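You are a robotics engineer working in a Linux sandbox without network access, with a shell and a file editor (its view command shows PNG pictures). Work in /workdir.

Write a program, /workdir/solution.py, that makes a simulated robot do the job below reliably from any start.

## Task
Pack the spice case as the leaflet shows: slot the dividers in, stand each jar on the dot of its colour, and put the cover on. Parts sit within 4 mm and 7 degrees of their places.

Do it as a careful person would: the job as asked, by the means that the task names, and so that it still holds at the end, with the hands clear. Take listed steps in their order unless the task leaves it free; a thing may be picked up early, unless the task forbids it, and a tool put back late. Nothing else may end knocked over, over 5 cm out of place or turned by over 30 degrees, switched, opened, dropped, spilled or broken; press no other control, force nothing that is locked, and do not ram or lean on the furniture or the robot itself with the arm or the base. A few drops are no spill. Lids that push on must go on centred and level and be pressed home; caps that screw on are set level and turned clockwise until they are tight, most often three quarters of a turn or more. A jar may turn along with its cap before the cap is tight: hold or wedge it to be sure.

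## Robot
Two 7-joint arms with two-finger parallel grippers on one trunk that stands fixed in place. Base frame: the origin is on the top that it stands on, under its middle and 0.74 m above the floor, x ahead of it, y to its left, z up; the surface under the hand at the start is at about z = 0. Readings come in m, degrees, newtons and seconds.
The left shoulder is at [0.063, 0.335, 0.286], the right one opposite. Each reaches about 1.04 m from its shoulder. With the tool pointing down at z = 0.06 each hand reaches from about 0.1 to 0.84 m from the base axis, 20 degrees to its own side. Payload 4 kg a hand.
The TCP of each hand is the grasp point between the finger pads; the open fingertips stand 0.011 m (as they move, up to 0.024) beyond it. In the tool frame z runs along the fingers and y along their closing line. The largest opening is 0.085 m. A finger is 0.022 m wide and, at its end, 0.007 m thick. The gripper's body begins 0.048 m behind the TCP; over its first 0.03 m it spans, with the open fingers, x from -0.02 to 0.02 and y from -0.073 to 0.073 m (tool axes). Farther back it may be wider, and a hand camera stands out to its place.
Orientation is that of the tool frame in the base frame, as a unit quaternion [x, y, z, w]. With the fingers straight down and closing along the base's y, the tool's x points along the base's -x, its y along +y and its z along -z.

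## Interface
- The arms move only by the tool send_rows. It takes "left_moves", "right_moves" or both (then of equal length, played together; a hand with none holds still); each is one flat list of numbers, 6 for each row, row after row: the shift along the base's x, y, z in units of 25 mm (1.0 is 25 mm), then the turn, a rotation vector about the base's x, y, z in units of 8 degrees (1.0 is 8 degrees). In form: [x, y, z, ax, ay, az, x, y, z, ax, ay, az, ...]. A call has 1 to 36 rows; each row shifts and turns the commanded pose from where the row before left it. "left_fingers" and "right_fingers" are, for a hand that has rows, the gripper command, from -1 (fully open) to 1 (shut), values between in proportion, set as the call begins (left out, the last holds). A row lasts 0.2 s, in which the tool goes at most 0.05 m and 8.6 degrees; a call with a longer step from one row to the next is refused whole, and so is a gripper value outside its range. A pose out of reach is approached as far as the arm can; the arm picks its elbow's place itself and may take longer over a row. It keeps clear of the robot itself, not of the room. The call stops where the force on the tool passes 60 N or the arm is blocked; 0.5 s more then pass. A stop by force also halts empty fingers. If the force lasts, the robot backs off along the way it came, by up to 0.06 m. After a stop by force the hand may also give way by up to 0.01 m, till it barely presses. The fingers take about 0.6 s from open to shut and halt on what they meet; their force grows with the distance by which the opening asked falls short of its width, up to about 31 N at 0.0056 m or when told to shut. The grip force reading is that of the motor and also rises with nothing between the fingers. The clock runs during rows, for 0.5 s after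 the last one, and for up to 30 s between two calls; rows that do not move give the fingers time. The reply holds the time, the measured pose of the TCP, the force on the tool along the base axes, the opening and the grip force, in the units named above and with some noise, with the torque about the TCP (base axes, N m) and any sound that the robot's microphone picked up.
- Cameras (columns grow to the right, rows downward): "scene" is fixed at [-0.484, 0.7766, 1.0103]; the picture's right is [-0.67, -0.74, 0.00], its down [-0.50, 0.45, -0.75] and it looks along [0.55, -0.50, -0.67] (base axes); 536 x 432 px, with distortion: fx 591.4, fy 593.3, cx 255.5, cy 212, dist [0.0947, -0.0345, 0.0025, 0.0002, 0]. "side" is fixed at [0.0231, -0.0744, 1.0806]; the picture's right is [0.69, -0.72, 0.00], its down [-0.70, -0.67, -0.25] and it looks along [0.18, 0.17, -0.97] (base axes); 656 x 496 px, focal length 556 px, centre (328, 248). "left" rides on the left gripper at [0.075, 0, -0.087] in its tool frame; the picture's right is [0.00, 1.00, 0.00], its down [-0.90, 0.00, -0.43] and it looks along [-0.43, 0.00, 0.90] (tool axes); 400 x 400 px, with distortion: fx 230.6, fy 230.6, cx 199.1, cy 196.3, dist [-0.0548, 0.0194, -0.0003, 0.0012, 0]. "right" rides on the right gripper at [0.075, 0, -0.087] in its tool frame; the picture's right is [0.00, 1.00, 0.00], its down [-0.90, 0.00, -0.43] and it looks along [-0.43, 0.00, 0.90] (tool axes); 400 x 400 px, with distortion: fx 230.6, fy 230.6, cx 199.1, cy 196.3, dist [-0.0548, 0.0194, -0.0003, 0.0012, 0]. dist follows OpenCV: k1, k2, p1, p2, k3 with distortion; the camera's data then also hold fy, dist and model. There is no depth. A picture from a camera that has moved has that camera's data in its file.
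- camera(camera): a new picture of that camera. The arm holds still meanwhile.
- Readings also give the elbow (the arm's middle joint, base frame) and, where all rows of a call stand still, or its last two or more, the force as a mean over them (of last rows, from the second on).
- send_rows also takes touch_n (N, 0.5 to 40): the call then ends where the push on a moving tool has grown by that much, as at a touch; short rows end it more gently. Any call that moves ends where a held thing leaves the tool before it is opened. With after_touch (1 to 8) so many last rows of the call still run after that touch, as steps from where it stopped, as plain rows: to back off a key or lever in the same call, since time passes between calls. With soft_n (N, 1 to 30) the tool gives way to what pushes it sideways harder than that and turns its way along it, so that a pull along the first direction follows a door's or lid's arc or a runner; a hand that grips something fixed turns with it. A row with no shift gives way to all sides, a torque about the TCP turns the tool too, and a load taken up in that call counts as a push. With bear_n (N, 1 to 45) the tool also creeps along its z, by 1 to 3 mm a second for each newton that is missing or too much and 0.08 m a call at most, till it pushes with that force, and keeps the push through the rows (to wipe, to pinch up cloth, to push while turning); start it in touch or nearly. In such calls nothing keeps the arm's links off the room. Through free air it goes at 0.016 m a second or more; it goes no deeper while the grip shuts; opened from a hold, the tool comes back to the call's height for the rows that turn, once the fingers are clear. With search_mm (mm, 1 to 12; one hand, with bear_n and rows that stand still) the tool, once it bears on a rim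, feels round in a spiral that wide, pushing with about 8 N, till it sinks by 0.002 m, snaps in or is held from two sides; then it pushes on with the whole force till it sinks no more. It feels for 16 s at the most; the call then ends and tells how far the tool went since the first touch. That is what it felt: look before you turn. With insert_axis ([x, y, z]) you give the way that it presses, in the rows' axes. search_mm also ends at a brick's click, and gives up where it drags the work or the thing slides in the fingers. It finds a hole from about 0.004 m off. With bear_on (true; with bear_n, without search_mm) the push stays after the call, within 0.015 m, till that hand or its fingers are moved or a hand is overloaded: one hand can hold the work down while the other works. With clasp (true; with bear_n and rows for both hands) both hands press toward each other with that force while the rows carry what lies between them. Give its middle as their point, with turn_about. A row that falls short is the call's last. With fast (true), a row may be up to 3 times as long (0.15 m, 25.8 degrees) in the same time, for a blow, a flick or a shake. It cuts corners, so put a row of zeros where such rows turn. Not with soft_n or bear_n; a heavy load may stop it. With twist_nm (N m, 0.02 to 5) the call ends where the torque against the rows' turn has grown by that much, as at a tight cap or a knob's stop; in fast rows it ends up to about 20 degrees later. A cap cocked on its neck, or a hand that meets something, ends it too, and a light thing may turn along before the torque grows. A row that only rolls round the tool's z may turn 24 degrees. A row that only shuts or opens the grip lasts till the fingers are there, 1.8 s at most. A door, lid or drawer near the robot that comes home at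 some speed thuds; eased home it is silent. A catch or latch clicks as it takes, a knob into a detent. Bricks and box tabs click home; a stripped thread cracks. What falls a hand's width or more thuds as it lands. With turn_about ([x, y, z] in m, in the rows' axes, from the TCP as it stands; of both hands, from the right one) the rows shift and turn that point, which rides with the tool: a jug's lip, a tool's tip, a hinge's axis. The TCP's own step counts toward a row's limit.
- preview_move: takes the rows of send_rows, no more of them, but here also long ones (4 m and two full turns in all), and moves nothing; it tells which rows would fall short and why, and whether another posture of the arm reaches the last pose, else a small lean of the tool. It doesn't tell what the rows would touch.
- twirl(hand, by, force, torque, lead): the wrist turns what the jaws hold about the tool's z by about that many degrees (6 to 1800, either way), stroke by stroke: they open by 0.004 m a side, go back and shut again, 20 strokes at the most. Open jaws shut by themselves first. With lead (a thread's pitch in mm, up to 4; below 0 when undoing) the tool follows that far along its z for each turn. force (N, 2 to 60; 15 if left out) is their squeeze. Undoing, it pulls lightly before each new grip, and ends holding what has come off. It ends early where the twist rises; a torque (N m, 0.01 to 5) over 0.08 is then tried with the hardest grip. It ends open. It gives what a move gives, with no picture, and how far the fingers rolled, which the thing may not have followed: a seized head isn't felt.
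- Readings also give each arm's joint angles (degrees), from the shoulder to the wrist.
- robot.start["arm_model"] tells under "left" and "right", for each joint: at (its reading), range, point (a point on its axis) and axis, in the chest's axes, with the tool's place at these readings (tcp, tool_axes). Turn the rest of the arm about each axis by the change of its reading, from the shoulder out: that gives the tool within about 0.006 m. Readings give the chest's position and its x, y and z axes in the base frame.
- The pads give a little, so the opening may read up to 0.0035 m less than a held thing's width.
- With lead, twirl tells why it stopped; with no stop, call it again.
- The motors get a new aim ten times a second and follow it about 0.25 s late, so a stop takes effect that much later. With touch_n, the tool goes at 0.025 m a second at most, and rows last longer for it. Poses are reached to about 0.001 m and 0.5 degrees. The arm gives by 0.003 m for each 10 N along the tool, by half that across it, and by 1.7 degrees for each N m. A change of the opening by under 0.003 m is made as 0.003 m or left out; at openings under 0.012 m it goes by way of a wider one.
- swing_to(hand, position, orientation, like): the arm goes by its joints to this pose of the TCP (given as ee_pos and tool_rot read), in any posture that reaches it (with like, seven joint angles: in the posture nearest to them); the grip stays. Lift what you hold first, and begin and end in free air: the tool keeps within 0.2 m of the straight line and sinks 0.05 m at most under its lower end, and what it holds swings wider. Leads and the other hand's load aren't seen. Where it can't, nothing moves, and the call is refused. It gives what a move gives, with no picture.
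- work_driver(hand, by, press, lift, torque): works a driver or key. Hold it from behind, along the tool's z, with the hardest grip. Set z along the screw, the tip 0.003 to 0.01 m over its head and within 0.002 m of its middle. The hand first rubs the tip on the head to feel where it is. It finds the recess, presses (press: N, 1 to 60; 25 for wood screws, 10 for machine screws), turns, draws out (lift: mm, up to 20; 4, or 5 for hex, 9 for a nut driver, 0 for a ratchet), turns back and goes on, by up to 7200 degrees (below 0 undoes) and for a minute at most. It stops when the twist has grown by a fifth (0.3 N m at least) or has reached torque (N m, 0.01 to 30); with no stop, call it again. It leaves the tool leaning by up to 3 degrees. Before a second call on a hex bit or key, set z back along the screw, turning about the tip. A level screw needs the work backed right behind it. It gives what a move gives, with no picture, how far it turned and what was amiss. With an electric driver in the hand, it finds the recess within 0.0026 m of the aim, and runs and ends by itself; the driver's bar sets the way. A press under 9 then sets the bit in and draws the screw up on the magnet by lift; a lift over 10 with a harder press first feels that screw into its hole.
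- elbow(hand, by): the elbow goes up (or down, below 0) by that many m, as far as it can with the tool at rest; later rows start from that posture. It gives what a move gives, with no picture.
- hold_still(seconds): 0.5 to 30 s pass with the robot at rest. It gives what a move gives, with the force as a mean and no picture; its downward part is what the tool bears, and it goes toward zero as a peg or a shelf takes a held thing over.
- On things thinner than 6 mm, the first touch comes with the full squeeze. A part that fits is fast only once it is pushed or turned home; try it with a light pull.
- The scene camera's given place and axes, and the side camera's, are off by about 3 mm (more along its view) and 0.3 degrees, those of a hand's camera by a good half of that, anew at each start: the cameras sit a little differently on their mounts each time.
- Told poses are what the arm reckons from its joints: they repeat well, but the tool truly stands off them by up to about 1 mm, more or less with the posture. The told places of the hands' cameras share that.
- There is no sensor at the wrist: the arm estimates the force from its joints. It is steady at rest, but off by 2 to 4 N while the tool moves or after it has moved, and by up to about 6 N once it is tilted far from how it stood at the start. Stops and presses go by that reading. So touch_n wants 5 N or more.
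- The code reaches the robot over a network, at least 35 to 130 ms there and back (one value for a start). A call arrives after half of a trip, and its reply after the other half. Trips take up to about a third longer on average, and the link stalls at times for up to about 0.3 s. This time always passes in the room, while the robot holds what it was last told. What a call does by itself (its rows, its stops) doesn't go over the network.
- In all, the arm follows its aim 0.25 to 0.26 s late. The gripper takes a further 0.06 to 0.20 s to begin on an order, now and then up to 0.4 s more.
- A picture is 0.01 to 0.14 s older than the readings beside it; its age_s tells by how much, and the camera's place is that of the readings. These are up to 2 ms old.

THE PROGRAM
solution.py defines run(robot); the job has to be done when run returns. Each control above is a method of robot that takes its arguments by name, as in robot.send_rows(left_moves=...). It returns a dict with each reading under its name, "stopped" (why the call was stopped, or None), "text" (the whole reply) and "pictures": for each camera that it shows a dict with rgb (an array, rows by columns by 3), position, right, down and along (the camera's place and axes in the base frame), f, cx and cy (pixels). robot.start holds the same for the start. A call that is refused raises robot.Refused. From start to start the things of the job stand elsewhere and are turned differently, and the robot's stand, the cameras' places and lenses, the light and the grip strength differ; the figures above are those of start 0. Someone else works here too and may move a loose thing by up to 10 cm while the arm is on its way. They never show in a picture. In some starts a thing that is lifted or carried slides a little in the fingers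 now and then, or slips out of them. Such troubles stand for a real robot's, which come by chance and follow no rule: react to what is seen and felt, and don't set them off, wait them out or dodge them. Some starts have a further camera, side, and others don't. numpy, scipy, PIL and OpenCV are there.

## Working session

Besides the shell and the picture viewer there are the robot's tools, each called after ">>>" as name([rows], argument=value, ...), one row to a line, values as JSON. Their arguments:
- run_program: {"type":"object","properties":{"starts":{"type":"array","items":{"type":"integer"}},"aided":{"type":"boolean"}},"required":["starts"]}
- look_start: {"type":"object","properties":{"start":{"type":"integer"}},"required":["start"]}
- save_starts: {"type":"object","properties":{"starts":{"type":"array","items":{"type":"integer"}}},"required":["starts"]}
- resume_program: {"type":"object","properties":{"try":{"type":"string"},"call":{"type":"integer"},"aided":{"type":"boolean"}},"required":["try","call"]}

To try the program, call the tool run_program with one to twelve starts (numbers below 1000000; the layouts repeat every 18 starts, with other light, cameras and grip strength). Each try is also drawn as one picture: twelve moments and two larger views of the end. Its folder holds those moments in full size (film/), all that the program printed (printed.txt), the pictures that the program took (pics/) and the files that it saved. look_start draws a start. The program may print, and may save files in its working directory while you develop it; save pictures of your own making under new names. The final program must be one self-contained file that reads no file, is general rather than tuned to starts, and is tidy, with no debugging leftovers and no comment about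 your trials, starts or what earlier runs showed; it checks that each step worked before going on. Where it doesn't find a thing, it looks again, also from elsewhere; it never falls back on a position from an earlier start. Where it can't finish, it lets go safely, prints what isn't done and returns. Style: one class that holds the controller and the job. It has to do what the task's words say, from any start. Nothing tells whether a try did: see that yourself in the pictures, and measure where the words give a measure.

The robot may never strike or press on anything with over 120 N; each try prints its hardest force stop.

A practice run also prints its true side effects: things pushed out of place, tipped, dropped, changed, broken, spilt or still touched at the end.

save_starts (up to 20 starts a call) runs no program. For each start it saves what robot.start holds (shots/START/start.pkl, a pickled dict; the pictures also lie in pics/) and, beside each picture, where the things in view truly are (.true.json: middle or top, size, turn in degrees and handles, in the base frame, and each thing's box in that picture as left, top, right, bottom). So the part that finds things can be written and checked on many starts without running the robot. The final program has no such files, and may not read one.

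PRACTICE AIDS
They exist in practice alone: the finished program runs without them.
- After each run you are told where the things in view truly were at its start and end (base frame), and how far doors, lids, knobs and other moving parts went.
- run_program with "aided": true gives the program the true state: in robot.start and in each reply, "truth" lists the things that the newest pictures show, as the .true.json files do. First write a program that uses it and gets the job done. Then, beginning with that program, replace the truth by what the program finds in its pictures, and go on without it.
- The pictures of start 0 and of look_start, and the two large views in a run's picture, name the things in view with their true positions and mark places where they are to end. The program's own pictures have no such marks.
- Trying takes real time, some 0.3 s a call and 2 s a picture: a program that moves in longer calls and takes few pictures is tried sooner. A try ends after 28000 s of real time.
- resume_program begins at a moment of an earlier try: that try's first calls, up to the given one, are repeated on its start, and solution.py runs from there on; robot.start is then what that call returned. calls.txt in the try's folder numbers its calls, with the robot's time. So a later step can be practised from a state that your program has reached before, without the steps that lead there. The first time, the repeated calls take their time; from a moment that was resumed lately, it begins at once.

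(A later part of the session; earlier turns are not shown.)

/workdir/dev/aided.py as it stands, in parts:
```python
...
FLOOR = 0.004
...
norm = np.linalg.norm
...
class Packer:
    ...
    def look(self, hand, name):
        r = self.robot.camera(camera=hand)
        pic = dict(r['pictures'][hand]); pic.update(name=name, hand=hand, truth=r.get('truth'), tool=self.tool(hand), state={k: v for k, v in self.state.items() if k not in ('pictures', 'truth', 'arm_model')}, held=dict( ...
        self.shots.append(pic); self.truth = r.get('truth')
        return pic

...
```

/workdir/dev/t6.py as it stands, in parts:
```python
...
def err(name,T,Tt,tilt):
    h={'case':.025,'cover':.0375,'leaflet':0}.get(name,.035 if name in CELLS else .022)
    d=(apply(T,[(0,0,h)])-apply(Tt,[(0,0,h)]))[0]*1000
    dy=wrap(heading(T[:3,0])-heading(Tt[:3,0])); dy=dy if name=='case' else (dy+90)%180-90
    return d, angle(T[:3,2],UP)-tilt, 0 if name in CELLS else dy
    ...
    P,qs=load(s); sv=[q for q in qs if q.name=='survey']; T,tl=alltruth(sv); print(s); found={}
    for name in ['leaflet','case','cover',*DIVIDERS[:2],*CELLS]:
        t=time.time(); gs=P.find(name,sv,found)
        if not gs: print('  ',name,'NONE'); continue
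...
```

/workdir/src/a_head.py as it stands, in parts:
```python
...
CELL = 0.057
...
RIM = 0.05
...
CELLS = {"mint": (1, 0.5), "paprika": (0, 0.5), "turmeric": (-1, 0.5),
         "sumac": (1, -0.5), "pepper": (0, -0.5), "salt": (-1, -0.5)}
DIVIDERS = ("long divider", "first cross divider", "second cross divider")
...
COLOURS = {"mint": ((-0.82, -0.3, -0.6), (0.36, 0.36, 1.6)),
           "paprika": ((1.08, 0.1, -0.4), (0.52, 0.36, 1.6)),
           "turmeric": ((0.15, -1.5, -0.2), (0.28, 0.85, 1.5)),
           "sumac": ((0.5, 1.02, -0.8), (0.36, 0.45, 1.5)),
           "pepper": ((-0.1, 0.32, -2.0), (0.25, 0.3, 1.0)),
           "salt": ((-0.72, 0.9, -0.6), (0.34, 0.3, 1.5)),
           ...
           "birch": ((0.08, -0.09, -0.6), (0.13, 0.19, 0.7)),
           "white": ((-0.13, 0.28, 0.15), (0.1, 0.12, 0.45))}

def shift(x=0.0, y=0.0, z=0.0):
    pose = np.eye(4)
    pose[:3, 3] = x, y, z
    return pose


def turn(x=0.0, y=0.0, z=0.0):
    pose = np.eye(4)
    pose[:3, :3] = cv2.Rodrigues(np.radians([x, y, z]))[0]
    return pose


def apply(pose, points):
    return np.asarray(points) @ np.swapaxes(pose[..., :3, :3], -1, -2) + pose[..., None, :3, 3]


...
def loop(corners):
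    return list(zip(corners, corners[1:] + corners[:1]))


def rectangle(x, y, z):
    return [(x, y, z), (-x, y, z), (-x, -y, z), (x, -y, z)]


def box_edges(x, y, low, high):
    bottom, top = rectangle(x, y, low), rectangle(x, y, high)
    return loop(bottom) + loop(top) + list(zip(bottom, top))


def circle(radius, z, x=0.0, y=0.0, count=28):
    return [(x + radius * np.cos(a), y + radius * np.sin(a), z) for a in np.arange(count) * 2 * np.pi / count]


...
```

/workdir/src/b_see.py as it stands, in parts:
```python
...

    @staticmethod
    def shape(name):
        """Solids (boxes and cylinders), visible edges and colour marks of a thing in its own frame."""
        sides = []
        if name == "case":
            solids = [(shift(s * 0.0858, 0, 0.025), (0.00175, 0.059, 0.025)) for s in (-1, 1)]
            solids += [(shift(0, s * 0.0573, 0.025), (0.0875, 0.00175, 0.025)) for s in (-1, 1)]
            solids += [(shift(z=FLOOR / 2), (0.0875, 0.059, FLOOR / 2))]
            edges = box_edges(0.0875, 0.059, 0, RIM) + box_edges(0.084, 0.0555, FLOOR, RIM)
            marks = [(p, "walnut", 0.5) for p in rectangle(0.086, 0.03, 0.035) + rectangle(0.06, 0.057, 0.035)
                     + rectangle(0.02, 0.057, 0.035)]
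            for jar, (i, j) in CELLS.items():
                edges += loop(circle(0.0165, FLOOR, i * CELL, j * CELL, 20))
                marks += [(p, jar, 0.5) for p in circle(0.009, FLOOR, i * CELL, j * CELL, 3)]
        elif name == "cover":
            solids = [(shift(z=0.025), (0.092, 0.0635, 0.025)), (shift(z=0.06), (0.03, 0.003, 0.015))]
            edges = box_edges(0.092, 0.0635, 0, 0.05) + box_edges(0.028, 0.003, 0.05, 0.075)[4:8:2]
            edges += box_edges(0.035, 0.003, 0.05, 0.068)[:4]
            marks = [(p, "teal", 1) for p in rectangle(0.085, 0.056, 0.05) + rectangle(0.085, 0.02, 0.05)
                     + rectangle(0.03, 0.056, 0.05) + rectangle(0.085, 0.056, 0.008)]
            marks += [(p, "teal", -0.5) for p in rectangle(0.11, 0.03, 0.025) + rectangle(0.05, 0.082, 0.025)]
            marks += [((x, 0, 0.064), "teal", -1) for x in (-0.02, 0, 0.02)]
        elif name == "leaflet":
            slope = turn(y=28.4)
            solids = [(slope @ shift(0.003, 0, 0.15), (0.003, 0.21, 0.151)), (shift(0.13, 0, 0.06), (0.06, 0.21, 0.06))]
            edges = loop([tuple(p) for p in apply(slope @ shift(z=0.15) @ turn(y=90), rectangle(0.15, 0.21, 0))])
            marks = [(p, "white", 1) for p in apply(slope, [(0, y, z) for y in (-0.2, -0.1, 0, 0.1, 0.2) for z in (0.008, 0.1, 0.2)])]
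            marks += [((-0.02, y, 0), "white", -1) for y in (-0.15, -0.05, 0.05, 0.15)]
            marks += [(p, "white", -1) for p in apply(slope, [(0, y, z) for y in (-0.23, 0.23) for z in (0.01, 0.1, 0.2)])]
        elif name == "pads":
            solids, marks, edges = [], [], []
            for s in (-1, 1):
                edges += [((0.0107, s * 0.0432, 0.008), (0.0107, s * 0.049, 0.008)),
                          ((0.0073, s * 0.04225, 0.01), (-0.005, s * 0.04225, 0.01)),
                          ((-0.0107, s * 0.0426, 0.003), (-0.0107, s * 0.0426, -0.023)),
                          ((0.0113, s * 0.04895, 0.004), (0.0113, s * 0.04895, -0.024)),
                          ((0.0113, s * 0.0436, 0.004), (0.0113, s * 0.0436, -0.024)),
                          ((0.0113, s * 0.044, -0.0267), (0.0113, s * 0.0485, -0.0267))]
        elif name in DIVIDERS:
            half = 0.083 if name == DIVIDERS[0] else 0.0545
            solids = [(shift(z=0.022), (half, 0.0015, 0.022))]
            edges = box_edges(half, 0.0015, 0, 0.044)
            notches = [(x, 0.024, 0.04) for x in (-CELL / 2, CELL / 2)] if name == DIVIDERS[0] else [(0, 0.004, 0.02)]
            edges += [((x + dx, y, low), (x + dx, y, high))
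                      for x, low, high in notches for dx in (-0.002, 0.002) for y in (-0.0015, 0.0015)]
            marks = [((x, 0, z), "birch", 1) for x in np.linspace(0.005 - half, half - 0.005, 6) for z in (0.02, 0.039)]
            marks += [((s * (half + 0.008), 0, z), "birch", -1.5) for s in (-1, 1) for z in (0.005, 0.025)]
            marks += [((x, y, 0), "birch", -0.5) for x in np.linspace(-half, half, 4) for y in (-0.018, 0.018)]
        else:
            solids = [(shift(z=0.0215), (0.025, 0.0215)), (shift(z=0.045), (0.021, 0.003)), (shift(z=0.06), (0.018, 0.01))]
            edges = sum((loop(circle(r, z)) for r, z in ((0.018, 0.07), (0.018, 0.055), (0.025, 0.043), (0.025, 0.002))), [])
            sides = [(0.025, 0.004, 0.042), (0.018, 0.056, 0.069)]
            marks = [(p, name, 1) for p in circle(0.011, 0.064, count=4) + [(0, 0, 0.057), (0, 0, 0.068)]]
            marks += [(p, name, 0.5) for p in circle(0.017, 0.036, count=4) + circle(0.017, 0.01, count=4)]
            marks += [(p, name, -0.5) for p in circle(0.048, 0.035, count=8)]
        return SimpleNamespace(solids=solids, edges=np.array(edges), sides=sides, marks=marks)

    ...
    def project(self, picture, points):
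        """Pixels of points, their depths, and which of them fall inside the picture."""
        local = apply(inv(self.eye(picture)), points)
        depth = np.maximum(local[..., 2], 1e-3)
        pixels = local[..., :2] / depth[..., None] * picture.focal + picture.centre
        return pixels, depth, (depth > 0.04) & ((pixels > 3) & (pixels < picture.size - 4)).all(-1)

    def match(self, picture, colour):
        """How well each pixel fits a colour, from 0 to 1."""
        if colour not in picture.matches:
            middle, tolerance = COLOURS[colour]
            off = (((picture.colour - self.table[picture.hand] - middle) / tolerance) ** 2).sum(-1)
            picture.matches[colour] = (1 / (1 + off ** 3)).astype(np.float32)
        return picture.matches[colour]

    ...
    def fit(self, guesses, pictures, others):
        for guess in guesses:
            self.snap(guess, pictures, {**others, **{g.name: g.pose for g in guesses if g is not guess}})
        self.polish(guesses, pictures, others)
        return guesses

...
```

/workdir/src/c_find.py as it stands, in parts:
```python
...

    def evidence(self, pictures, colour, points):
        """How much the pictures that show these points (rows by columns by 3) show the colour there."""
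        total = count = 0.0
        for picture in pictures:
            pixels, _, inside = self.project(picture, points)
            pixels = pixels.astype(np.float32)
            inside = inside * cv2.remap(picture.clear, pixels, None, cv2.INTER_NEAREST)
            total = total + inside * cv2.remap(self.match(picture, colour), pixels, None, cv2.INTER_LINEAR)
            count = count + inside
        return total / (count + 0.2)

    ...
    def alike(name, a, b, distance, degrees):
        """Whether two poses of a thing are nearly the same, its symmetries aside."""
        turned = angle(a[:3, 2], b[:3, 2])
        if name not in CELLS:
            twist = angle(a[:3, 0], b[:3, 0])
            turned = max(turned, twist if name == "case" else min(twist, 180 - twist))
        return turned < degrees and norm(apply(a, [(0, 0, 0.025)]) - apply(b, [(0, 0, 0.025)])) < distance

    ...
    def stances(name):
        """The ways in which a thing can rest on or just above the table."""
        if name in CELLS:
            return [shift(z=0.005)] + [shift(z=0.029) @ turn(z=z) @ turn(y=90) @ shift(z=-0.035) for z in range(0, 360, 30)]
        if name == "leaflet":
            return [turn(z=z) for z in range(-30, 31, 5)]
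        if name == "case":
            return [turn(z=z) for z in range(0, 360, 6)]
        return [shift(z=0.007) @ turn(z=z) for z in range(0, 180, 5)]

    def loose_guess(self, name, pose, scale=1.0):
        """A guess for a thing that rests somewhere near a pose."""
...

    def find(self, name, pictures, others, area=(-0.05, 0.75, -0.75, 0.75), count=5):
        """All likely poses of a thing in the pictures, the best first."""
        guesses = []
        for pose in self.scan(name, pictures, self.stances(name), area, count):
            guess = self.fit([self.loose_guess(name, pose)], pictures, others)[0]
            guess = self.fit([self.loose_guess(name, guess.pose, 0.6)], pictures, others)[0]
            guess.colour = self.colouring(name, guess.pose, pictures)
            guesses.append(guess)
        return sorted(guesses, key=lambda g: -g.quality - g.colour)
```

```bash
cd /workdir && python3 - <<'E'
s=open('src/b_see.py').read()
a=s.index("                edges += [((0.0107, s * 0.0432, 0.008)"); b=s.index("        elif name in DIVIDERS:")
s=s[:a]+'''                edges += [((0.0102, s * 0.0432, 0.0085), (0.0102, s * 0.049, 0.0085)),
                          ((0.0072, s * 0.04235, 0.0105), (-0.005, s * 0.04235, 0.0105)),
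                          ((-0.0108, s * 0.0425, 0.0035), (-0.0108, s * 0.0425, -0.0225)),
                          ((0.0112, s * 0.0489, 0.0045), (0.0112, s * 0.0489, -0.0235)),
                          ((0.0112, s * 0.04375, 0.0045), (0.0112, s * 0.04375, -0.0235)),
                          ((0.0112, s * 0.044, -0.0266), (0.0112, s * 0.0485, -0.0266))]
'''+s[b:]
s=s.replace("""            edges = box_edges(0.0875, 0.059, 0, RIM) + box_edges(0.084, 0.0555, FLOOR, RIM)
""","""            outer = box_edges(0.0875, 0.059, 0, RIM)
            edges = outer[:4] + outer[8:] + loop(rectangle(0.0862, 0.0577, RIM)) + box_edges(0.084, 0.0555, FLOOR, RIM)
""")
s=s.replace("((0.018, 0.07), (0.018, 0.055), (0.025, 0.043), (0.025, 0.002))","((0.0178, 0.07), (0.0178, 0.0544), (0.025, 0.043), (0.025, 0.006))")
s=s.replace("sides = [(0.025, 0.004, 0.042), (0.018, 0.056, 0.069)]","sides = [(0.0248, 0.007, 0.042), (0.0178, 0.056, 0.069)]")
s=s.replace("edges = box_edges(0.092, 0.0635, 0, 0.05) + box","edges = box_edges(0.0918, 0.0633, 0, 0.05) + box")
s=s.replace("""            marks += [((s * (half + 0.008), 0, z), "birch", -1.5) for s in (-1, 1) for z in (0.005, 0.025)]
            marks += [((x, y, 0), "birch", -0.5) for x in np.linspace(-half, half, 4) for y in (-0.018, 0.018)]
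""","""            marks += [((s * (half + 0.009), 0, z), "birch", -1.5) for s in (-1, 1) for z in (0.005, 0.025)]
            marks += [((x, y, 0), "birch", -0.5) for x in np.linspace(-half, half, 4) for y in (-0.018, 0.018)]
""")
open('src/b_see.py','w').write(s)
s=open('src/c_find.py').read()
a=s.index("    def evidence"); b=s.index("    @staticmethod\n    def alike")
s=s[:a]+'''    def evidence(self, pictures, colour, wanted, points):
        """How much the pictures show a colour, or its absence, at these points (rows by columns by 3)."""
        total = count = 0.0
        for picture in pictures:
            pixels, _, inside = self.project(picture, points)
            pixels = pixels.astype(np.float32)
            inside = inside * cv2.remap(picture.clear, pixels, None, cv2.INTER_NEAREST)
            match = cv2.remap(self.match(picture, colour), pixels, None, cv2.INTER_LINEAR)
            total, count = total + inside * (match if wanted else 1 - match), count + inside
        return total / (count + 0.15)

    @staticmethod
    def tally(marks, values):
        """Joins the evidence at a thing's marks: its colours have to be on it and must not be around it."""
        score = 1.0
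        for sign in (1, -1):
            part = [(abs(weight), value) for (_, _, weight), value in zip(marks, values) if weight * sign > 0]
            if part:
                score = score * sum(w * value for w, value in part) / sum(w for w, _ in part)
        return score

    def colouring(self, name, pose, pictures):
        """How well the colours at a pose fit the thing, from 0 to 1."""
        marks = self.shapes[name].marks
        return self.tally(marks, [self.evidence(pictures, colour, weight > 0, apply(pose, [[point]]))[0, 0]
                                  for point, colour, weight in marks])

    def scan(self, name, pictures, stances, area, count):
        """The poses in an area (x from, x to, y from, y to) at which the thing's colour marks fit best."""
        step, marks = 0.004, self.shapes[name].marks
        points = np.array([point for point, _, _ in marks])
        pad = int(norm(points, axis=1).max() / step) + 2
        xs, ys = (np.arange(low - pad * step, high + pad * step, step) for low, high in (area[:2], area[2:]))
        floor = np.dstack([*np.meshgrid(xs, ys, indexing="ij"), np.zeros((len(xs), len(ys)))])
        layers, peaks = {}, []
        for stance in stances:
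            values = []
            for (_, colour, weight), (i, j, k) in zip(marks, np.round(apply(stance, points) / step).astype(int)):
                key = colour, weight > 0, k
                if key not in layers:
                    layers[key] = self.evidence(pictures, colour, weight > 0, floor + (0, 0, k * step))
                values.append(layers[key][pad + i:len(xs) - pad + i, pad + j:len(ys) - pad + j])
            score = self.tally(marks, values)
            tops = np.argwhere((score == cv2.dilate(score, np.ones((9, 9)))) & (score > 0.1))
            for i, j in tops[np.argsort(-score[tuple(tops.T)])[:count]]:
                peaks.append((score[i, j], shift(xs[pad + i], ys[pad + j]) @ stance))
        chosen = []
        for _, pose in sorted(peaks, key=lambda peak: -peak[0]):
            if len(chosen) < count and not any(self.alike(name, pose, other, 0.02, 50) for other in chosen):
                chosen.append(pose)
        return chosen

'''+s[b:]
s=s.replace("return [shift(z=0.007) @ turn(z=z) for z in range(0, 180, 5)]","return [shift(z=0.008) @ turn(z=z) for z in range(0, 180, 4)]")
open('src/c_find.py','w').write(s)
E
cd dev; sed -i "s/t=time.time(); gs=P.find(name,sv,found)/t=time.time(); gs=P.find(name,sv,found,count=8)/" t6.py; (python3 t6.py 006_start0 007_start19 007_start22 007_start24 > /tmp/a.txt & python3 t6.py 007_start20 007_start27 007_start28 > /tmp/b.txt; wait); cat /tmp/a.txt /tmp/b.txt | grep -v leaflet
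```

```text
006_start0
   case      [ 0.2 -0.2  0. ] tilt 0 +0.0 yaw -0.2 q 0.69 c 0.64 n 1378 | next [(0.69, 0.23), (0.4, 0.23)] 6.8s 
   cover     [ 0.3 -0.2 -1.1] tilt 0 +0.1 yaw -0.3 q 0.87 c 0.76 n 180 | next [(0.45, 0.37), (0.43, 0.35)] 2.5s 
   long divi [ 0.7 -0.9  1. ] tilt 0 +0.5 yaw +0.4 q 0.74 c 0.66 n 186 | next [(0.55, 0.48), (0.51, 0.38)] 1.7s 
   first cro [-0.4 -0.3 -1.7] tilt 0 +0.2 yaw +0.5 q 0.67 c 0.68 n 126 | next [(0.36, 0.49), (0.29, 0.5)] 2.1s 
   first cro [-0.1 -0.3 -0.8] tilt 0 +0.4 yaw +0.1 q 0.62 c 0.59 n 184 | next [(0.36, 0.49), (0.29, 0.5)] 2.1s 
   mint      [ 0.7 -0.7 -0.9] tilt 0 +0.3 yaw +0.0 q 0.73 c 0.63 n 169 | next [(0.44, 0.45), (0.39, 0.41)] 2.8s 
   paprika   [ 0.2  0.2 -0.1] tilt 0 +0.7 yaw +0.0 q 0.69 c 0.75 n 222 | next [(0.39, 0.62), (0.32, 0.52)] 3.8s 
   turmeric  [ 0.2  0.1 -1. ] tilt 14 +1.0 yaw +0.0 q 0.63 c 0.51 n 262 | next [(0.35, 0.53), (0.34, 0.53)] 3.8s 
   sumac     [ 0.4 -0.1 -0.6] tilt 0 +0.1 yaw +0.0 q 0.75 c 0.67 n 299 | next [(0.33, 0.53), (0.36, 0.49)] 4.3s 
   pepper    [ 0.8 -0.1 -1.3] tilt 0 +0.6 yaw +0.0 q 0.70 c 0.64 n 285 | next [(0.38, 0.55), (0.36, 0.56)] 3.7s 
   salt      [ 0.1  0.1 -0.4] tilt 0 +0.4 yaw +0.0 q 0.74 c 0.63 n 189 | next [(0.4, 0.29), (0.35, 0.3)] 3.6s 
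007_start19
   case      [-0.3 -1.5  0. ] tilt 0 +0.0 yaw -0.4 q 0.74 c 0.69 n 1448 | next [(0.74, 0.27), (0.49, 0.21)] 8.3s 
   cover     [ 0.3 -0.4 -2.1] tilt 0 +0.2 yaw -0.4 q 0.76 c 0.85 n 441 | next [(0.42, 0.27), (0.33, 0.36)] 3.2s 
   long divi [-103.6 -638.2   -2.8] tilt 0 +0.9 yaw +0.8 q 0.44 c 0.39 n 212 | next [(0.27, 0.44), (0.56, 0.12)] 2.5s BAD
   first cro [-0.6 -0.8 -0.2] tilt 0 +0.4 yaw -0.4 q 0.62 c 0.63 n 207 | next [(0.4, 0.39), (0.3, 0.44)] 2.2s 
   first cro [-0.5 -0.7 -0.6] tilt 0 +0.3 yaw -0.5 q 0.59 c 0.61 n 189 | next [(0.4, 0.39), (0.3, 0.44)] 2.2s 
   mint      [-0.4  0.6  1.9] tilt 0 +1.4 yaw +0.0 q 0.76 c 0.66 n 69 | next [(0.29, 0.47), (0.28, 0.46)] 2.8s 
   paprika   [-0.6  0.1 -0.5] tilt 0 +0.7 yaw +0.0 q 0.67 c 0.75 n 241 | next [(0.33, 0.49), (0.3, 0.47)] 3.8s 
   turmeric  [-1.1 -0.2 -1.8] tilt 0 +2.0 yaw +0.0 q 0.61 c 0.62 n 177 | next [(0.32, 0.51), (0.33, 0.5)] 3.8s 
   sumac     [4.5 0.2 8.8] tilt 90 -72.6 yaw +0.0 q 0.53 c 0.54 n 113 | next [(0.45, 0.53), (0.44, 0.43)] 3.1s BAD
   pepper    [-0.5 -0.  -0.6] tilt 0 +0.6 yaw +0.0 q 0.73 c 0.77 n 137 | next [(0.46, 0.49), (0.29, 0.5)] 3.1s 
   salt      [-0.2 -0.3 -0.9] tilt 0 +0.6 yaw +0.0 q 0.82 c 0.60 n 123 | next [(0.37, 0.49), (0.35, 0.49)] 3.0s 
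007_start22
   case      [0.9 0.9 0. ] tilt 0 +0.0 yaw -0.2 q 0.76 c 0.69 n 1374 | next [(0.76, 0.27), (0.5, 0.27)] 7.8s 
   cover     [-1.3  1.1 -1.4] tilt 5 +0.2 yaw +0.2 q 0.81 c 0.83 n 385 | next [(0.5, 0.4), (0.37, 0.34)] 2.9s 
   long divi [-0.7  0.7  0.1] tilt 0 +1.3 yaw -0.2 q 0.67 c 0.51 n 319 | next [(0.58, 0.26), (0.27, 0.46)] 2.3s 
   first cro [-0.9  0.1 -0.3] tilt 0 +0.9 yaw -0.5 q 0.60 c 0.59 n 189 | next [(0.24, 0.53), (0.23, 0.53)] 2.3s 
   first cro [-0.2 -0.2 -0.2] tilt 0 +0.7 yaw -0.5 q 0.62 c 0.55 n 227 | next [(0.24, 0.53), (0.23, 0.53)] 2.3s 
   mint      [ 0.4 -0.2 -0.1] tilt 12 -0.1 yaw +0.0 q 0.73 c 0.51 n 66 | next [(0.4, 0.43), (0.32, 0.43)] 2.7s 
   paprika   [-0.  -0.1 -2.1] tilt 0 +0.6 yaw +0.0 q 0.73 c 0.77 n 181 | next [(0.4, 0.5), (0.38, 0.52)] 3.2s 
   turmeric  [-0.2  0.2 -1.5] tilt 0 +0.8 yaw +0.0 q 0.71 c 0.81 n 138 | next [(0.29, 0.56), (0.35, 0.48)] 3.0s 
   sumac     [ 2.3  2.3 -2.1] tilt 0 +4.4 yaw +0.0 q 0.75 c 0.62 n 68 | next [(0.35, 0.53), (0.49, 0.34)] 2.6s 
   pepper    [ 0.9  0.8 -2.3] tilt 0 +0.5 yaw +0.0 q 0.74 c 0.60 n 187 | next [(0.45, 0.48), (0.4, 0.48)] 3.9s 
   salt      [-0.1 -0.1 -1.2] tilt 0 +1.8 yaw +0.0 q 0.80 c 0.54 n 176 | next [(0.39, 0.29), (0.3, 0.34)] 3.9s 
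007_start24
   case      [ 0.8 -0.9  0. ] tilt 0 +0.0 yaw +0.5 q 0.71 c 0.67 n 1388 | next [(0.71, 0.28), (0.46, 0.24)] 4.3s 
   cover     [-0.5  0.1 -1.3] tilt 4 -0.8 yaw -0.2 q 0.82 c 0.76 n 200 | next [(0.45, 0.47), (0.36, 0.36)] 1.3s 
   long divi [-0.1 -0.9 -0.2] tilt 0 +0.7 yaw +0.4 q 0.65 c 0.59 n 241 | next [(0.28, 0.5), (0.24, 0.52)] 1.4s 
   first cro [-0.1 -0.8 -0.5] tilt 0 +0.4 yaw +0.4 q 0.61 c 0.64 n 216 | next [(0.36, 0.53), (0.27, 0.55)] 1.1s 
   first cro [-1.8 -1.1 -3.4] tilt 0 +0.4 yaw +0.2 q 0.58 c 0.65 n 160 | next [(0.36, 0.53), (0.27, 0.55)] 1.1s 
   mint      [ 0.3 -1.4  0.6] tilt 90 +1.7 yaw +0.0 q 0.70 c 0.42 n 280 | next [(0.37, 0.48), (0.41, 0.43)] 2.4s 
   paprika   [ 0.1 -0.2 -0.2] tilt 13 +0.3 yaw +0.0 q 0.71 c 0.71 n 258 | next [(0.41, 0.52), (0.45, 0.41)] 2.3s 
   turmeric  [ 0.2  1.9 -2.8] tilt 17 -0.3 yaw +0.0 q 0.71 c 0.80 n 128 | next [(0.35, 0.57), (0.33, 0.58)] 1.8s 
   sumac     [ 0.6  0.2 -1.3] tilt 0 +0.4 yaw +0.0 q 0.77 c 0.68 n 288 | next [(0.38, 0.46), (0.38, 0.42)] 2.5s 
   pepper    [ 0.1  1.3 -0.4] tilt 13 -2.3 yaw +0.0 q 0.68 c 0.59 n 146 | next [(0.4, 0.62), (0.36, 0.61)] 1.8s 
   salt      [ 0.   1.5 -1. ] tilt 0 +0.5 yaw +0.0 q 0.80 c 0.64 n 165 | next [(0.38, 0.31), (0.34, 0.27)] 2.2s 
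007_start20
   case      [0.8 1.4 0. ] tilt 0 +0.0 yaw +0.2 q 0.72 c 0.68 n 1442 | next [(0.72, 0.29), (0.48, 0.22)] 7.1s 
   cover     [-0.3  1.1 -1.8] tilt 0 +0.2 yaw -0.0 q 0.83 c 0.83 n 351 | next [(0.45, 0.41), (0.46, 0.28)] 2.9s 
   long divi [ 164.8 -379.8   -1.8] tilt 0 +0.1 yaw +37.5 q 0.31 c 0.50 n 258 | next [(0.3, 0.48), (0.48, 0.29)] 2.8s BAD
   first cro [-0.3  1.3 -2.1] tilt 0 +0.5 yaw +0.3 q 0.62 c 0.69 n 202 | next [(0.33, 0.54), (0.34, 0.5)] 2.3s 
   first cro [-0.1  1.4 -0.2] tilt 0 +0.6 yaw -0.1 q 0.63 c 0.65 n 170 | next [(0.33, 0.54), (0.34, 0.5)] 2.3s 
   mint      [-0.  -0.5 -3.9] tilt 15 -0.7 yaw +0.0 q 0.72 c 0.49 n 244 | next [(0.45, 0.34), (0.42, 0.32)] 3.9s 
   paprika   [ 0.6 -0.9 -3.4] tilt 0 +1.4 yaw +0.0 q 0.68 c 0.68 n 267 | next [(0.32, 0.56), (0.35, 0.52)] 4.2s 
   turmeric  [-0.3 -1.3 -4.4] tilt 0 +0.7 yaw +0.0 q 0.70 c 0.83 n 128 | next [(0.34, 0.59), (0.33, 0.52)] 3.2s 
   sumac     [ 1.3 -0.1 -3.1] tilt 0 +1.1 yaw +0.0 q 0.77 c 0.69 n 161 | next [(0.39, 0.49), (0.41, 0.44)] 3.7s 
   pepper    [ 0.2 -0.9 -3.4] tilt 0 +1.0 yaw +0.0 q 0.68 c 0.71 n 210 | next [(0.41, 0.54), (0.4, 0.52)] 3.7s 
   salt      [-0.  -1.7 -0.6] tilt 0 +1.5 yaw +0.0 q 0.73 c 0.57 n 97 | next [(0.41, 0.45), (0.38, 0.44)] 3.4s 
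007_start27
   case      [0.3 0.4 0. ] tilt 0 +0.0 yaw +0.1 q 0.71 c 0.72 n 1431 | next [(0.71, 0.36), (0.46, 0.25)] 8.3s 
   cover     [ 0.1 -0.7 -2.4] tilt 0 +0.4 yaw -0.5 q 0.83 c 0.86 n 369 | next [(0.29, 0.51), (0.41, 0.36)] 3.1s 
   long divi [-71.1  95.6  -2.1] tilt 0 +0.4 yaw +0.1 q 0.47 c 0.55 n 253 | next [(0.28, 0.5), (0.23, 0.54)] 2.6s BAD
   first cro [-0.4 -0.6 -0.9] tilt 0 +0.5 yaw -0.1 q 0.62 c 0.67 n 221 | next [(0.45, 0.47), (0.3, 0.54)] 2.2s 
   first cro [-1.   0.  -1.7] tilt 0 +0.3 yaw -1.8 q 0.42 c 0.58 n 55 | next [(0.45, 0.47), (0.3, 0.54)] 2.2s 
   mint      [-0.1  0.1 -0.9] tilt 0 +0.4 yaw +0.0 q 0.78 c 0.58 n 238 | next [(0.34, 0.4), (0.32, 0.42)] 3.9s 
   paprika   [-0.3  0.4 -0.9] tilt 0 +1.3 yaw +0.0 q 0.70 c 0.78 n 176 | next [(0.32, 0.6), (0.33, 0.55)] 3.5s 
   turmeric  [-1.8  0.5 -3. ] tilt 0 +3.3 yaw +0.0 q 0.68 c 0.70 n 140 | next [(0.33, 0.56), (0.33, 0.5)] 3.4s 
   sumac     [ 1.   1.  -1.2] tilt 90 +3.0 yaw +0.0 q 0.75 c 0.58 n 94 | next [(0.56, 0.56), (0.42, 0.57)] 3.3s 
   pepper    [ 1.8  0.5 -0.5] tilt 0 +0.2 yaw +0.0 q 0.75 c 0.58 n 163 | next [(0.48, 0.45), (0.43, 0.39)] 3.6s 
   salt      [0.8 1.5 0.2] tilt 16 +0.7 yaw +0.0 q 0.79 c 0.49 n 63 | next [(0.3, 0.4), (0.28, 0.41)] 2.6s 
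007_start28
   case      [-0.5 -0.9  0. ] tilt 0 +0.0 yaw -0.3 q 0.75 c 0.70 n 1428 | next [(0.75, 0.33), (0.46, 0.26)] 8.0s 
   cover     [-1.3 -0.4 -1.6] tilt 0 +0.0 yaw -0.2 q 0.85 c 0.83 n 346 | next [(0.51, 0.43), (0.53, 0.4)] 2.9s 
   long divi [-68.3  43.1  -0.7] tilt 0 +0.4 yaw -0.2 q 0.55 c 0.46 n 232 | next [(0.29, 0.52), (0.45, 0.36)] 2.3s BAD
   first cro [-0.9 -0.4 -0.9] tilt 0 +0.2 yaw -0.5 q 0.61 c 0.65 n 139 | next [(0.44, 0.39), (0.33, 0.49)] 2.0s 
   first cro [  63.3 -854.5   -1.1] tilt 0 +0.2 yaw -85.4 q 0.41 c 0.55 n 91 | next [(0.44, 0.39), (0.33, 0.49)] 2.0s BAD
   mint      [-0.6 -0.2 -1.3] tilt 0 +0.7 yaw +0.0 q 0.74 c 0.68 n 264 | next [(0.42, 0.49), (0.42, 0.41)] 3.9s 
   paprika   [ 1.  -0.5 -1.9] tilt 0 +0.4 yaw +0.0 q 0.70 c 0.78 n 128 | next [(0.37, 0.56), (0.38, 0.53)] 3.2s 
   turmeric  [ 0.6 -1.7  3.8] tilt 0 +1.7 yaw +0.0 q 0.66 c 0.81 n 139 | next [(0.35, 0.57), (0.36, 0.55)] 3.2s 
   sumac     [ 0.2 -0.7 -2.5] tilt 0 +0.7 yaw +0.0 q 0.75 c 0.72 n 280 | next [(0.32, 0.47), (0.39, 0.4)] 4.0s 
   pepper    [ 245.4 -666.9   -6.6] tilt 0 +94.6 yaw +0.0 q 0.38 c 0.60 n 82 | next [(0.38, 0.58), (0.37, 0.59)] 2.8s BAD
   salt      [-0.6 -0.5 -1.9] tilt 0 +1.0 yaw +0.0 q 0.81 c 0.59 n 192 | next [(0.44, 0.31), (0.38, 0.36)] 3.7s 
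```

```bash
cd /workdir && python3 - <<'E'
s=open('src/a_head.py').read()
s=s.replace('''           "white": ((-0.13, 0.28, 0.15), (0.1, 0.12, 0.45))}''','''           "white": ((-0.13, 0.28, 0.15), (0.1, 0.12, 0.45)),
           "ground": ((-0.07, 0.12, -0.2), (0.3, 0.45, 1.0))}''')
open('src/a_head.py','w').write(s)
s=open('src/b_see.py').read()
a=s.index("    @staticmethod\n    def shape"); b=s.index("    @staticmethod\n    def hand_balls")
s=s[:a]+'''    @staticmethod
    def shape(name):
        """A thing in its own frame: solids (boxes and cylinders), edges, round sides and groups of colour marks."""
        def marked(look, points):
            return [(look, point) for point in points]

        solids, edges, sides, marks = [], [], [], []
        if name == "case":
            solids = [(shift(s * 0.0858, 0, 0.025), (0.00175, 0.059, 0.025)) for s in (-1, 1)]
            solids += [(shift(0, s * 0.0573, 0.025), (0.0875, 0.00175, 0.025)) for s in (-1, 1)]
            solids += [(shift(z=FLOOR / 2), (0.0875, 0.059, FLOOR / 2))]
            outer = box_edges(0.0875, 0.059, 0, RIM)
            edges = outer[:4] + outer[8:] + loop(rectangle(0.0862, 0.0577, RIM)) + box_edges(0.084, 0.0555, FLOOR, RIM)
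            marks = [marked("walnut", rectangle(0.085, 0.03, 0.03) + rectangle(0.06, 0.056, 0.03) + rectangle(0.02, 0.056, 0.03)), []]
            for jar, (i, j) in CELLS.items():
                edges += loop(circle(0.0165, FLOOR, i * CELL, j * CELL, 20))
                marks[1] += marked(jar, circle(0.009, FLOOR, i * CELL, j * CELL, 3))
        elif name == "cover":
            solids = [(shift(z=0.025), (0.092, 0.0635, 0.025)), (shift(z=0.06), (0.03, 0.003, 0.015))]
            edges = box_edges(0.0918, 0.0633, 0, 0.05) + loop(rectangle(0.028, 0.003, 0.075))[::2]
            edges += loop(rectangle(0.035, 0.003, 0.05))
            marks = [marked("teal", rectangle(0.085, 0.056, 0.05) + rectangle(0.085, 0.02, 0.05)
                            + rectangle(0.03, 0.056, 0.05) + rectangle(0.085, 0.056, 0.008)),
                     marked("no teal", rectangle(0.11, 0.03, 0.025) + rectangle(0.05, 0.082, 0.025)
                            + [(x, 0, 0.064) for x in (-0.02, -0.01, 0, 0.01, 0.02)])]
        elif name == "leaflet":
            slope = turn(y=28.4)
            solids = [(slope @ shift(0.003, 0, 0.15), (0.003, 0.21, 0.151)), (shift(0.13, 0, 0.06), (0.06, 0.21, 0.06))]
            edges = loop(list(apply(slope @ shift(z=0.15) @ turn(y=90), rectangle(0.15, 0.21, 0))))
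            heights = (0.008, 0.1, 0.2)
            marks = [marked("white", apply(slope, [(0, y, z) for y in (-0.2, -0.1, 0, 0.1, 0.2) for z in heights])),
                     marked("no white", [(-0.02, y, 0) for y in (-0.15, -0.05, 0.05, 0.15)]
                            + list(apply(slope, [(0, y, z) for y in (-0.23, 0.23) for z in heights])))]
        elif name == "pads":
            for s in (-1, 1):
                edges += [((0.0102, s * 0.0432, 0.0085), (0.0102, s * 0.049, 0.0085)),
                          ((0.0072, s * 0.04235, 0.0105), (-0.005, s * 0.04235, 0.0105)),
                          ((-0.0108, s * 0.0425, 0.0035), (-0.0108, s * 0.0425, -0.0225)),
                          ((0.0112, s * 0.0489, 0.0045), (0.0112, s * 0.0489, -0.0235)),
                          ((0.0112, s * 0.04375, 0.0045), (0.0112, s * 0.04375, -0.0235)),
                          ((0.0112, s * 0.044, -0.0266), (0.0112, s * 0.0485, -0.0266))]
        elif name in DIVIDERS:
            half = 0.083 if name == DIVIDERS[0] else 0.0545
            solids = [(shift(z=0.022), (half, 0.0015, 0.022))]
            notches = [(x, 0.024, 0.04) for x in (-CELL / 2, CELL / 2)] if name == DIVIDERS[0] else [(0, 0.004, 0.02)]
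            edges = box_edges(half, 0.0015, 0, 0.044) + [((x + dx, y, low), (x + dx, y, high)) for x, low, high in notches
                                                         for dx in (-0.002, 0.002) for y in (-0.0015, 0.0015)]
            along = np.linspace(0.004 - half, half - 0.004, 6)
            marks = [marked("birch", [(x, 0, z) for x in along for z in (0.022, 0.037)]),
                     marked("no birch", [(s * (half + 0.009), 0, z) for s in (-1, 1) for z in (0.005, 0.02, 0.035)]),
                     marked("edge", [(x, 0, 0.044) for x in along] + [(s * half, 0, z) for s in (-1, 1) for z in (0.01, 0.03)]),
                     marked("ground", rectangle(half * 0.7, 0.04, 0))]
        else:
            solids = [(shift(z=0.0215), (0.025, 0.0215)), (shift(z=0.045), (0.021, 0.003)), (shift(z=0.06), (0.018, 0.01))]
            for radius, z in ((0.0178, 0.07), (0.0178, 0.0544), (0.025, 0.043), (0.025, 0.006)):
                edges += loop(circle(radius, z))
            sides = [(0.0248, 0.007, 0.042), (0.0178, 0.056, 0.069)]
            marks = [marked(name, circle(0.011, 0.063, count=7) + circle(0.017, 0.036, count=3) + circle(0.017, 0.01, count=3)),
                     marked("no " + name, circle(0.045, 0.035, count=8) + circle(0.034, 0.07, count=4))]
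            if name == "pepper":
                marks.append(marked("ground", circle(0.05, 0.01, count=8)))
        return SimpleNamespace(solids=solids, edges=np.array(edges), sides=sides, marks=marks)

'''+s[b:]
a=s.index("    def match(self"); b=s.index("    @staticmethod\n    def hidden")
s=s[:a]+'''    def match(self, picture, look):
        """How well each pixel fits a look, from 0 to 1: a colour, its absence, or being near a sharp edge."""
        if look not in picture.matches:
            if look == "edge":
                slope = sum((cv2.Sobel(picture.tone, -1, *order, scale=1 / 8) ** 2).sum(-1) for order in ((1, 0), (0, 1)))
                match = cv2.dilate(slope / (slope + (0.1 * (picture.tone.mean(-1) + 25)) ** 2), np.ones((3, 3)))
            elif look.startswith("no "):
                match = 1 - self.match(picture, look[3:])
            else:
                middle, tolerance = COLOURS[look]
                match = 1 / (1 + (((picture.colour - self.table[picture.hand] - middle) / tolerance) ** 2).sum(-1) ** 3)
            picture.matches[look] = match.astype(np.float32)
        return picture.matches[look]

'''+s[b:]
open('src/b_see.py','w').write(s)
s=open('src/c_find.py').read()
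a=s.index("    def evidence"); b=s.index("    @staticmethod\n    def alike")
s=s[:a]+'''    def evidence(self, pictures, look, points):
        """How much the pictures show a look at these points (rows by columns by 3)."""
        total = count = 0.0
        for picture in pictures:
            pixels, _, inside = self.project(picture, points)
            pixels = pixels.astype(np.float32)
            inside = inside * cv2.remap(picture.clear, pixels, None, cv2.INTER_NEAREST)
            total = total + inside * cv2.remap(self.match(picture, look), pixels, None, cv2.INTER_LINEAR)
            count = count + inside
        return (total / (count + 0.1)).astype(np.float32)

    def colouring(self, name, pose, pictures):
        """How well the pictures' colours fit the thing at a pose, from 0 to 1."""
        groups = [np.mean([self.evidence(pictures, look, apply(pose, [[point]])) for look, point in group])
                  for group in self.shapes[name].marks]
        return np.prod(groups) ** (1 / len(groups))

    def scan(self, name, pictures, stances, area, count):
        """The poses in an area (x from, x to, y from, y to) at which all groups of the thing's marks fit best."""
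        step, marks = 0.004, self.shapes[name].marks
        pad = int(max(norm(point) for group in marks for _, point in group) / step) + 2
        xs, ys = (np.arange(low - pad * step, high + pad * step, step) for low, high in (area[:2], area[2:]))
        floor = np.dstack([*np.meshgrid(xs, ys, indexing="ij"), np.zeros((len(xs), len(ys)))])
        layers, peaks = {}, []

        def layer(look, point):
            i, j, k = np.round(point / step).astype(int)
            if (look, k) not in layers:
                layers[look, k] = self.evidence(pictures, look, floor + (0, 0, k * step))
            return layers[look, k][pad + i:len(xs) - pad + i, pad + j:len(ys) - pad + j]

        for stance in stances:
            score = np.prod([np.mean([layer(look, apply(stance, [point])[0]) for look, point in group], 0) for group in marks], 0)
            tops = np.argwhere((score == cv2.dilate(score, np.ones((9, 9)))) & (score > 0.25 ** len(marks)))
            for i, j in tops[np.argsort(-score[tuple(tops.T)])[:count]]:
                peaks.append((score[i, j], shift(xs[pad + i], ys[pad + j]) @ stance))
        chosen = []
        for _, pose in sorted(peaks, key=lambda peak: -peak[0]):
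            if len(chosen) < count and not any(self.alike(name, pose, other, 0.02, 25) for other in chosen):
                chosen.append(pose)
        return chosen

'''+s[b:]
a=s.index("    def find(self"); 
s=s[:a]+'''    def find(self, name, pictures, others, area=(-0.05, 0.75, -0.75, 0.75), count=14):
        """The pose at which the thing fits the pictures best, or None if it fits nowhere."""
        best = None
        for rank, pose in enumerate(self.scan(name, pictures, self.stances(name), area, count)):
            if rank > 1 and best and best.quality > 0.63:
                break
            guess = self.fit([self.loose_guess(name, pose)], pictures, others)[0]
            if guess.quality > 0.4:
                guess = self.fit([self.loose_guess(name, guess.pose, 0.6)], pictures, others)[0]
            guess.colour = self.colouring(name, guess.pose, pictures)
            guess.rank = rank
            taken = any(self.alike(name, guess.pose, pose, 0.03, 180) for other, pose in others.items() if other in DIVIDERS)
            if not taken and (not best or guess.quality + guess.colour > best.quality + best.colour):
                best = guess
        return best

'''
open('src/c_find.py','w').write(s)
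E
cd dev; python3 - <<'E'
s=open('t6.py').read()
a=s.index("    for name in ['leaflet'")
s=s[:a]+'''    line=''
    for name in ['leaflet','case','cover',*DIVIDERS,*CELLS]:
        t=time.time(); g=P.find(name,sv,found)
        if not g: print('  ',name,'NONE'); continue
        k=name if name not in DIVIDERS[1:] else min(DIVIDERS[1:],key=lambda k:norm(T[k][:3,3]-g.pose[:3,3]))
        e=err(name,g.pose,T[k],tl[k]); found[name]=g.pose
        if norm(e[0])>6 or abs(e[1])>8 or abs(e[2])>4: print('   BAD %-9s'%name[:9],e[0].round(1),'tilt %d %+.1f yaw %+.1f'%(tl[k],e[1],e[2]),'q %.2f c %.2f n %d'%(g.quality,g.colour,g.seen))
        line+='%s %d q%.0f c%.0f | '%(name[:3],g.rank,g.quality*100,g.colour*100)
    print('  ',line)
'''
open('t6.py','w').write(s)
E
time (python3 t6.py 006_start0 007_start19 007_start22 007_start24 > /tmp/a.txt & python3 t6.py 007_start20 007_start27 007_start28 > /tmp/b.txt; wait); cat /tmp/a.txt /tmp/b.txt
```

```text
006_start0
   lea 0 q81 c73 | cas 0 q69 c64 | cov 0 q87 c90 | lon 0 q74 c82 | fir 0 q67 c89 | sec 1 q62 c84 | min 0 q73 c76 | pap 0 q69 c85 | tur 0 q63 c75 | sum 0 q75 c82 | pep 0 q70 c78 | sal 0 q74 c78 | 
007_start19
   BAD long divi [-71.3 -39.1  -0.8] tilt 0 +0.4 yaw -0.3 q 0.55 c 0.75 n 283
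   BAD second cr [  86.4 -314.6   -1.2] tilt 0 +1.0 yaw +61.3 q 0.58 c 0.65 n 202
   lea 0 q88 c75 | cas 0 q74 c69 | cov 0 q76 c94 | lon 0 q55 c75 | fir 1 q57 c85 | sec 11 q58 c65 | min 0 q75 c84 | pap 0 q67 c85 | tur 0 q60 c80 | sum 2 q74 c71 | pep 0 q73 c84 | sal 0 q82 c76 | 
007_start22
   lea 0 q90 c65 | cas 0 q76 c69 | cov 0 q81 c93 | lon 0 q67 c77 | fir 1 q62 c83 | sec 0 q60 c83 | min 0 q68 c77 | pap 0 q73 c87 | tur 0 q72 c93 | sum 0 q75 c81 | pep 0 q74 c78 | sal 0 q80 c71 | 
007_start24
   lea 0 q82 c78 | cas 0 q71 c70 | cov 0 q82 c90 | lon 5 q65 c79 | fir 0 q61 c86 | sec 1 q59 c88 | min 0 q70 c62 | pap 0 q71 c82 | tur 0 q71 c91 | sum 0 q77 c82 | pep 0 q68 c74 | sal 0 q80 c78 | 
007_start20
   BAD long divi [-68.6  41.8  -0.1] tilt 0 +0.9 yaw -0.2 q 0.56 c 0.75 n 250
   BAD second cr [ 231.2 -289.4   -0.7] tilt 0 +0.1 yaw -69.7 q 0.32 c 0.81 n 195
   lea 0 q79 c73 | cas 0 q72 c70 | cov 0 q83 c93 | lon 2 q56 c75 | fir 0 q60 c89 | sec 2 q32 c81 | min 0 q72 c74 | pap 0 q69 c84 | tur 0 q70 c93 | sum 0 q77 c84 | pep 0 q68 c82 | sal 0 q73 c79 | 
007_start27
   lea 0 q80 c59 | cas 0 q71 c75 | cov 0 q83 c95 | lon 5 q63 c76 | fir 0 q62 c87 | sec 1 q57 c84 | min 0 q77 c76 | pap 0 q71 c86 | tur 0 q68 c83 | sum 3 q75 c73 | pep 0 q75 c80 | sal 0 q75 c73 | 
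007_start28
   BAD long divi [-68.4  43.1  -0.8] tilt 0 +0.4 yaw -0.2 q 0.55 c 0.75 n 232
   BAD second cr [-164.4 -318.7    0.9] tilt 0 +0.3 yaw +84.7 q 0.38 c 0.70 n 136
   lea 0 q88 c80 | cas 0 q75 c73 | cov 0 q86 c93 | lon 0 q55 c75 | fir 0 q62 c86 | sec 10 q38 c70 | min 0 q74 c82 | pap 0 q70 c85 | tur 0 q65 c91 | sum 0 q75 c82 | pep 1 q73 c73 | sal 0 q81 c74 | 
real	1m17.868s
user	2m25.847s
sys	0m1.912s
```

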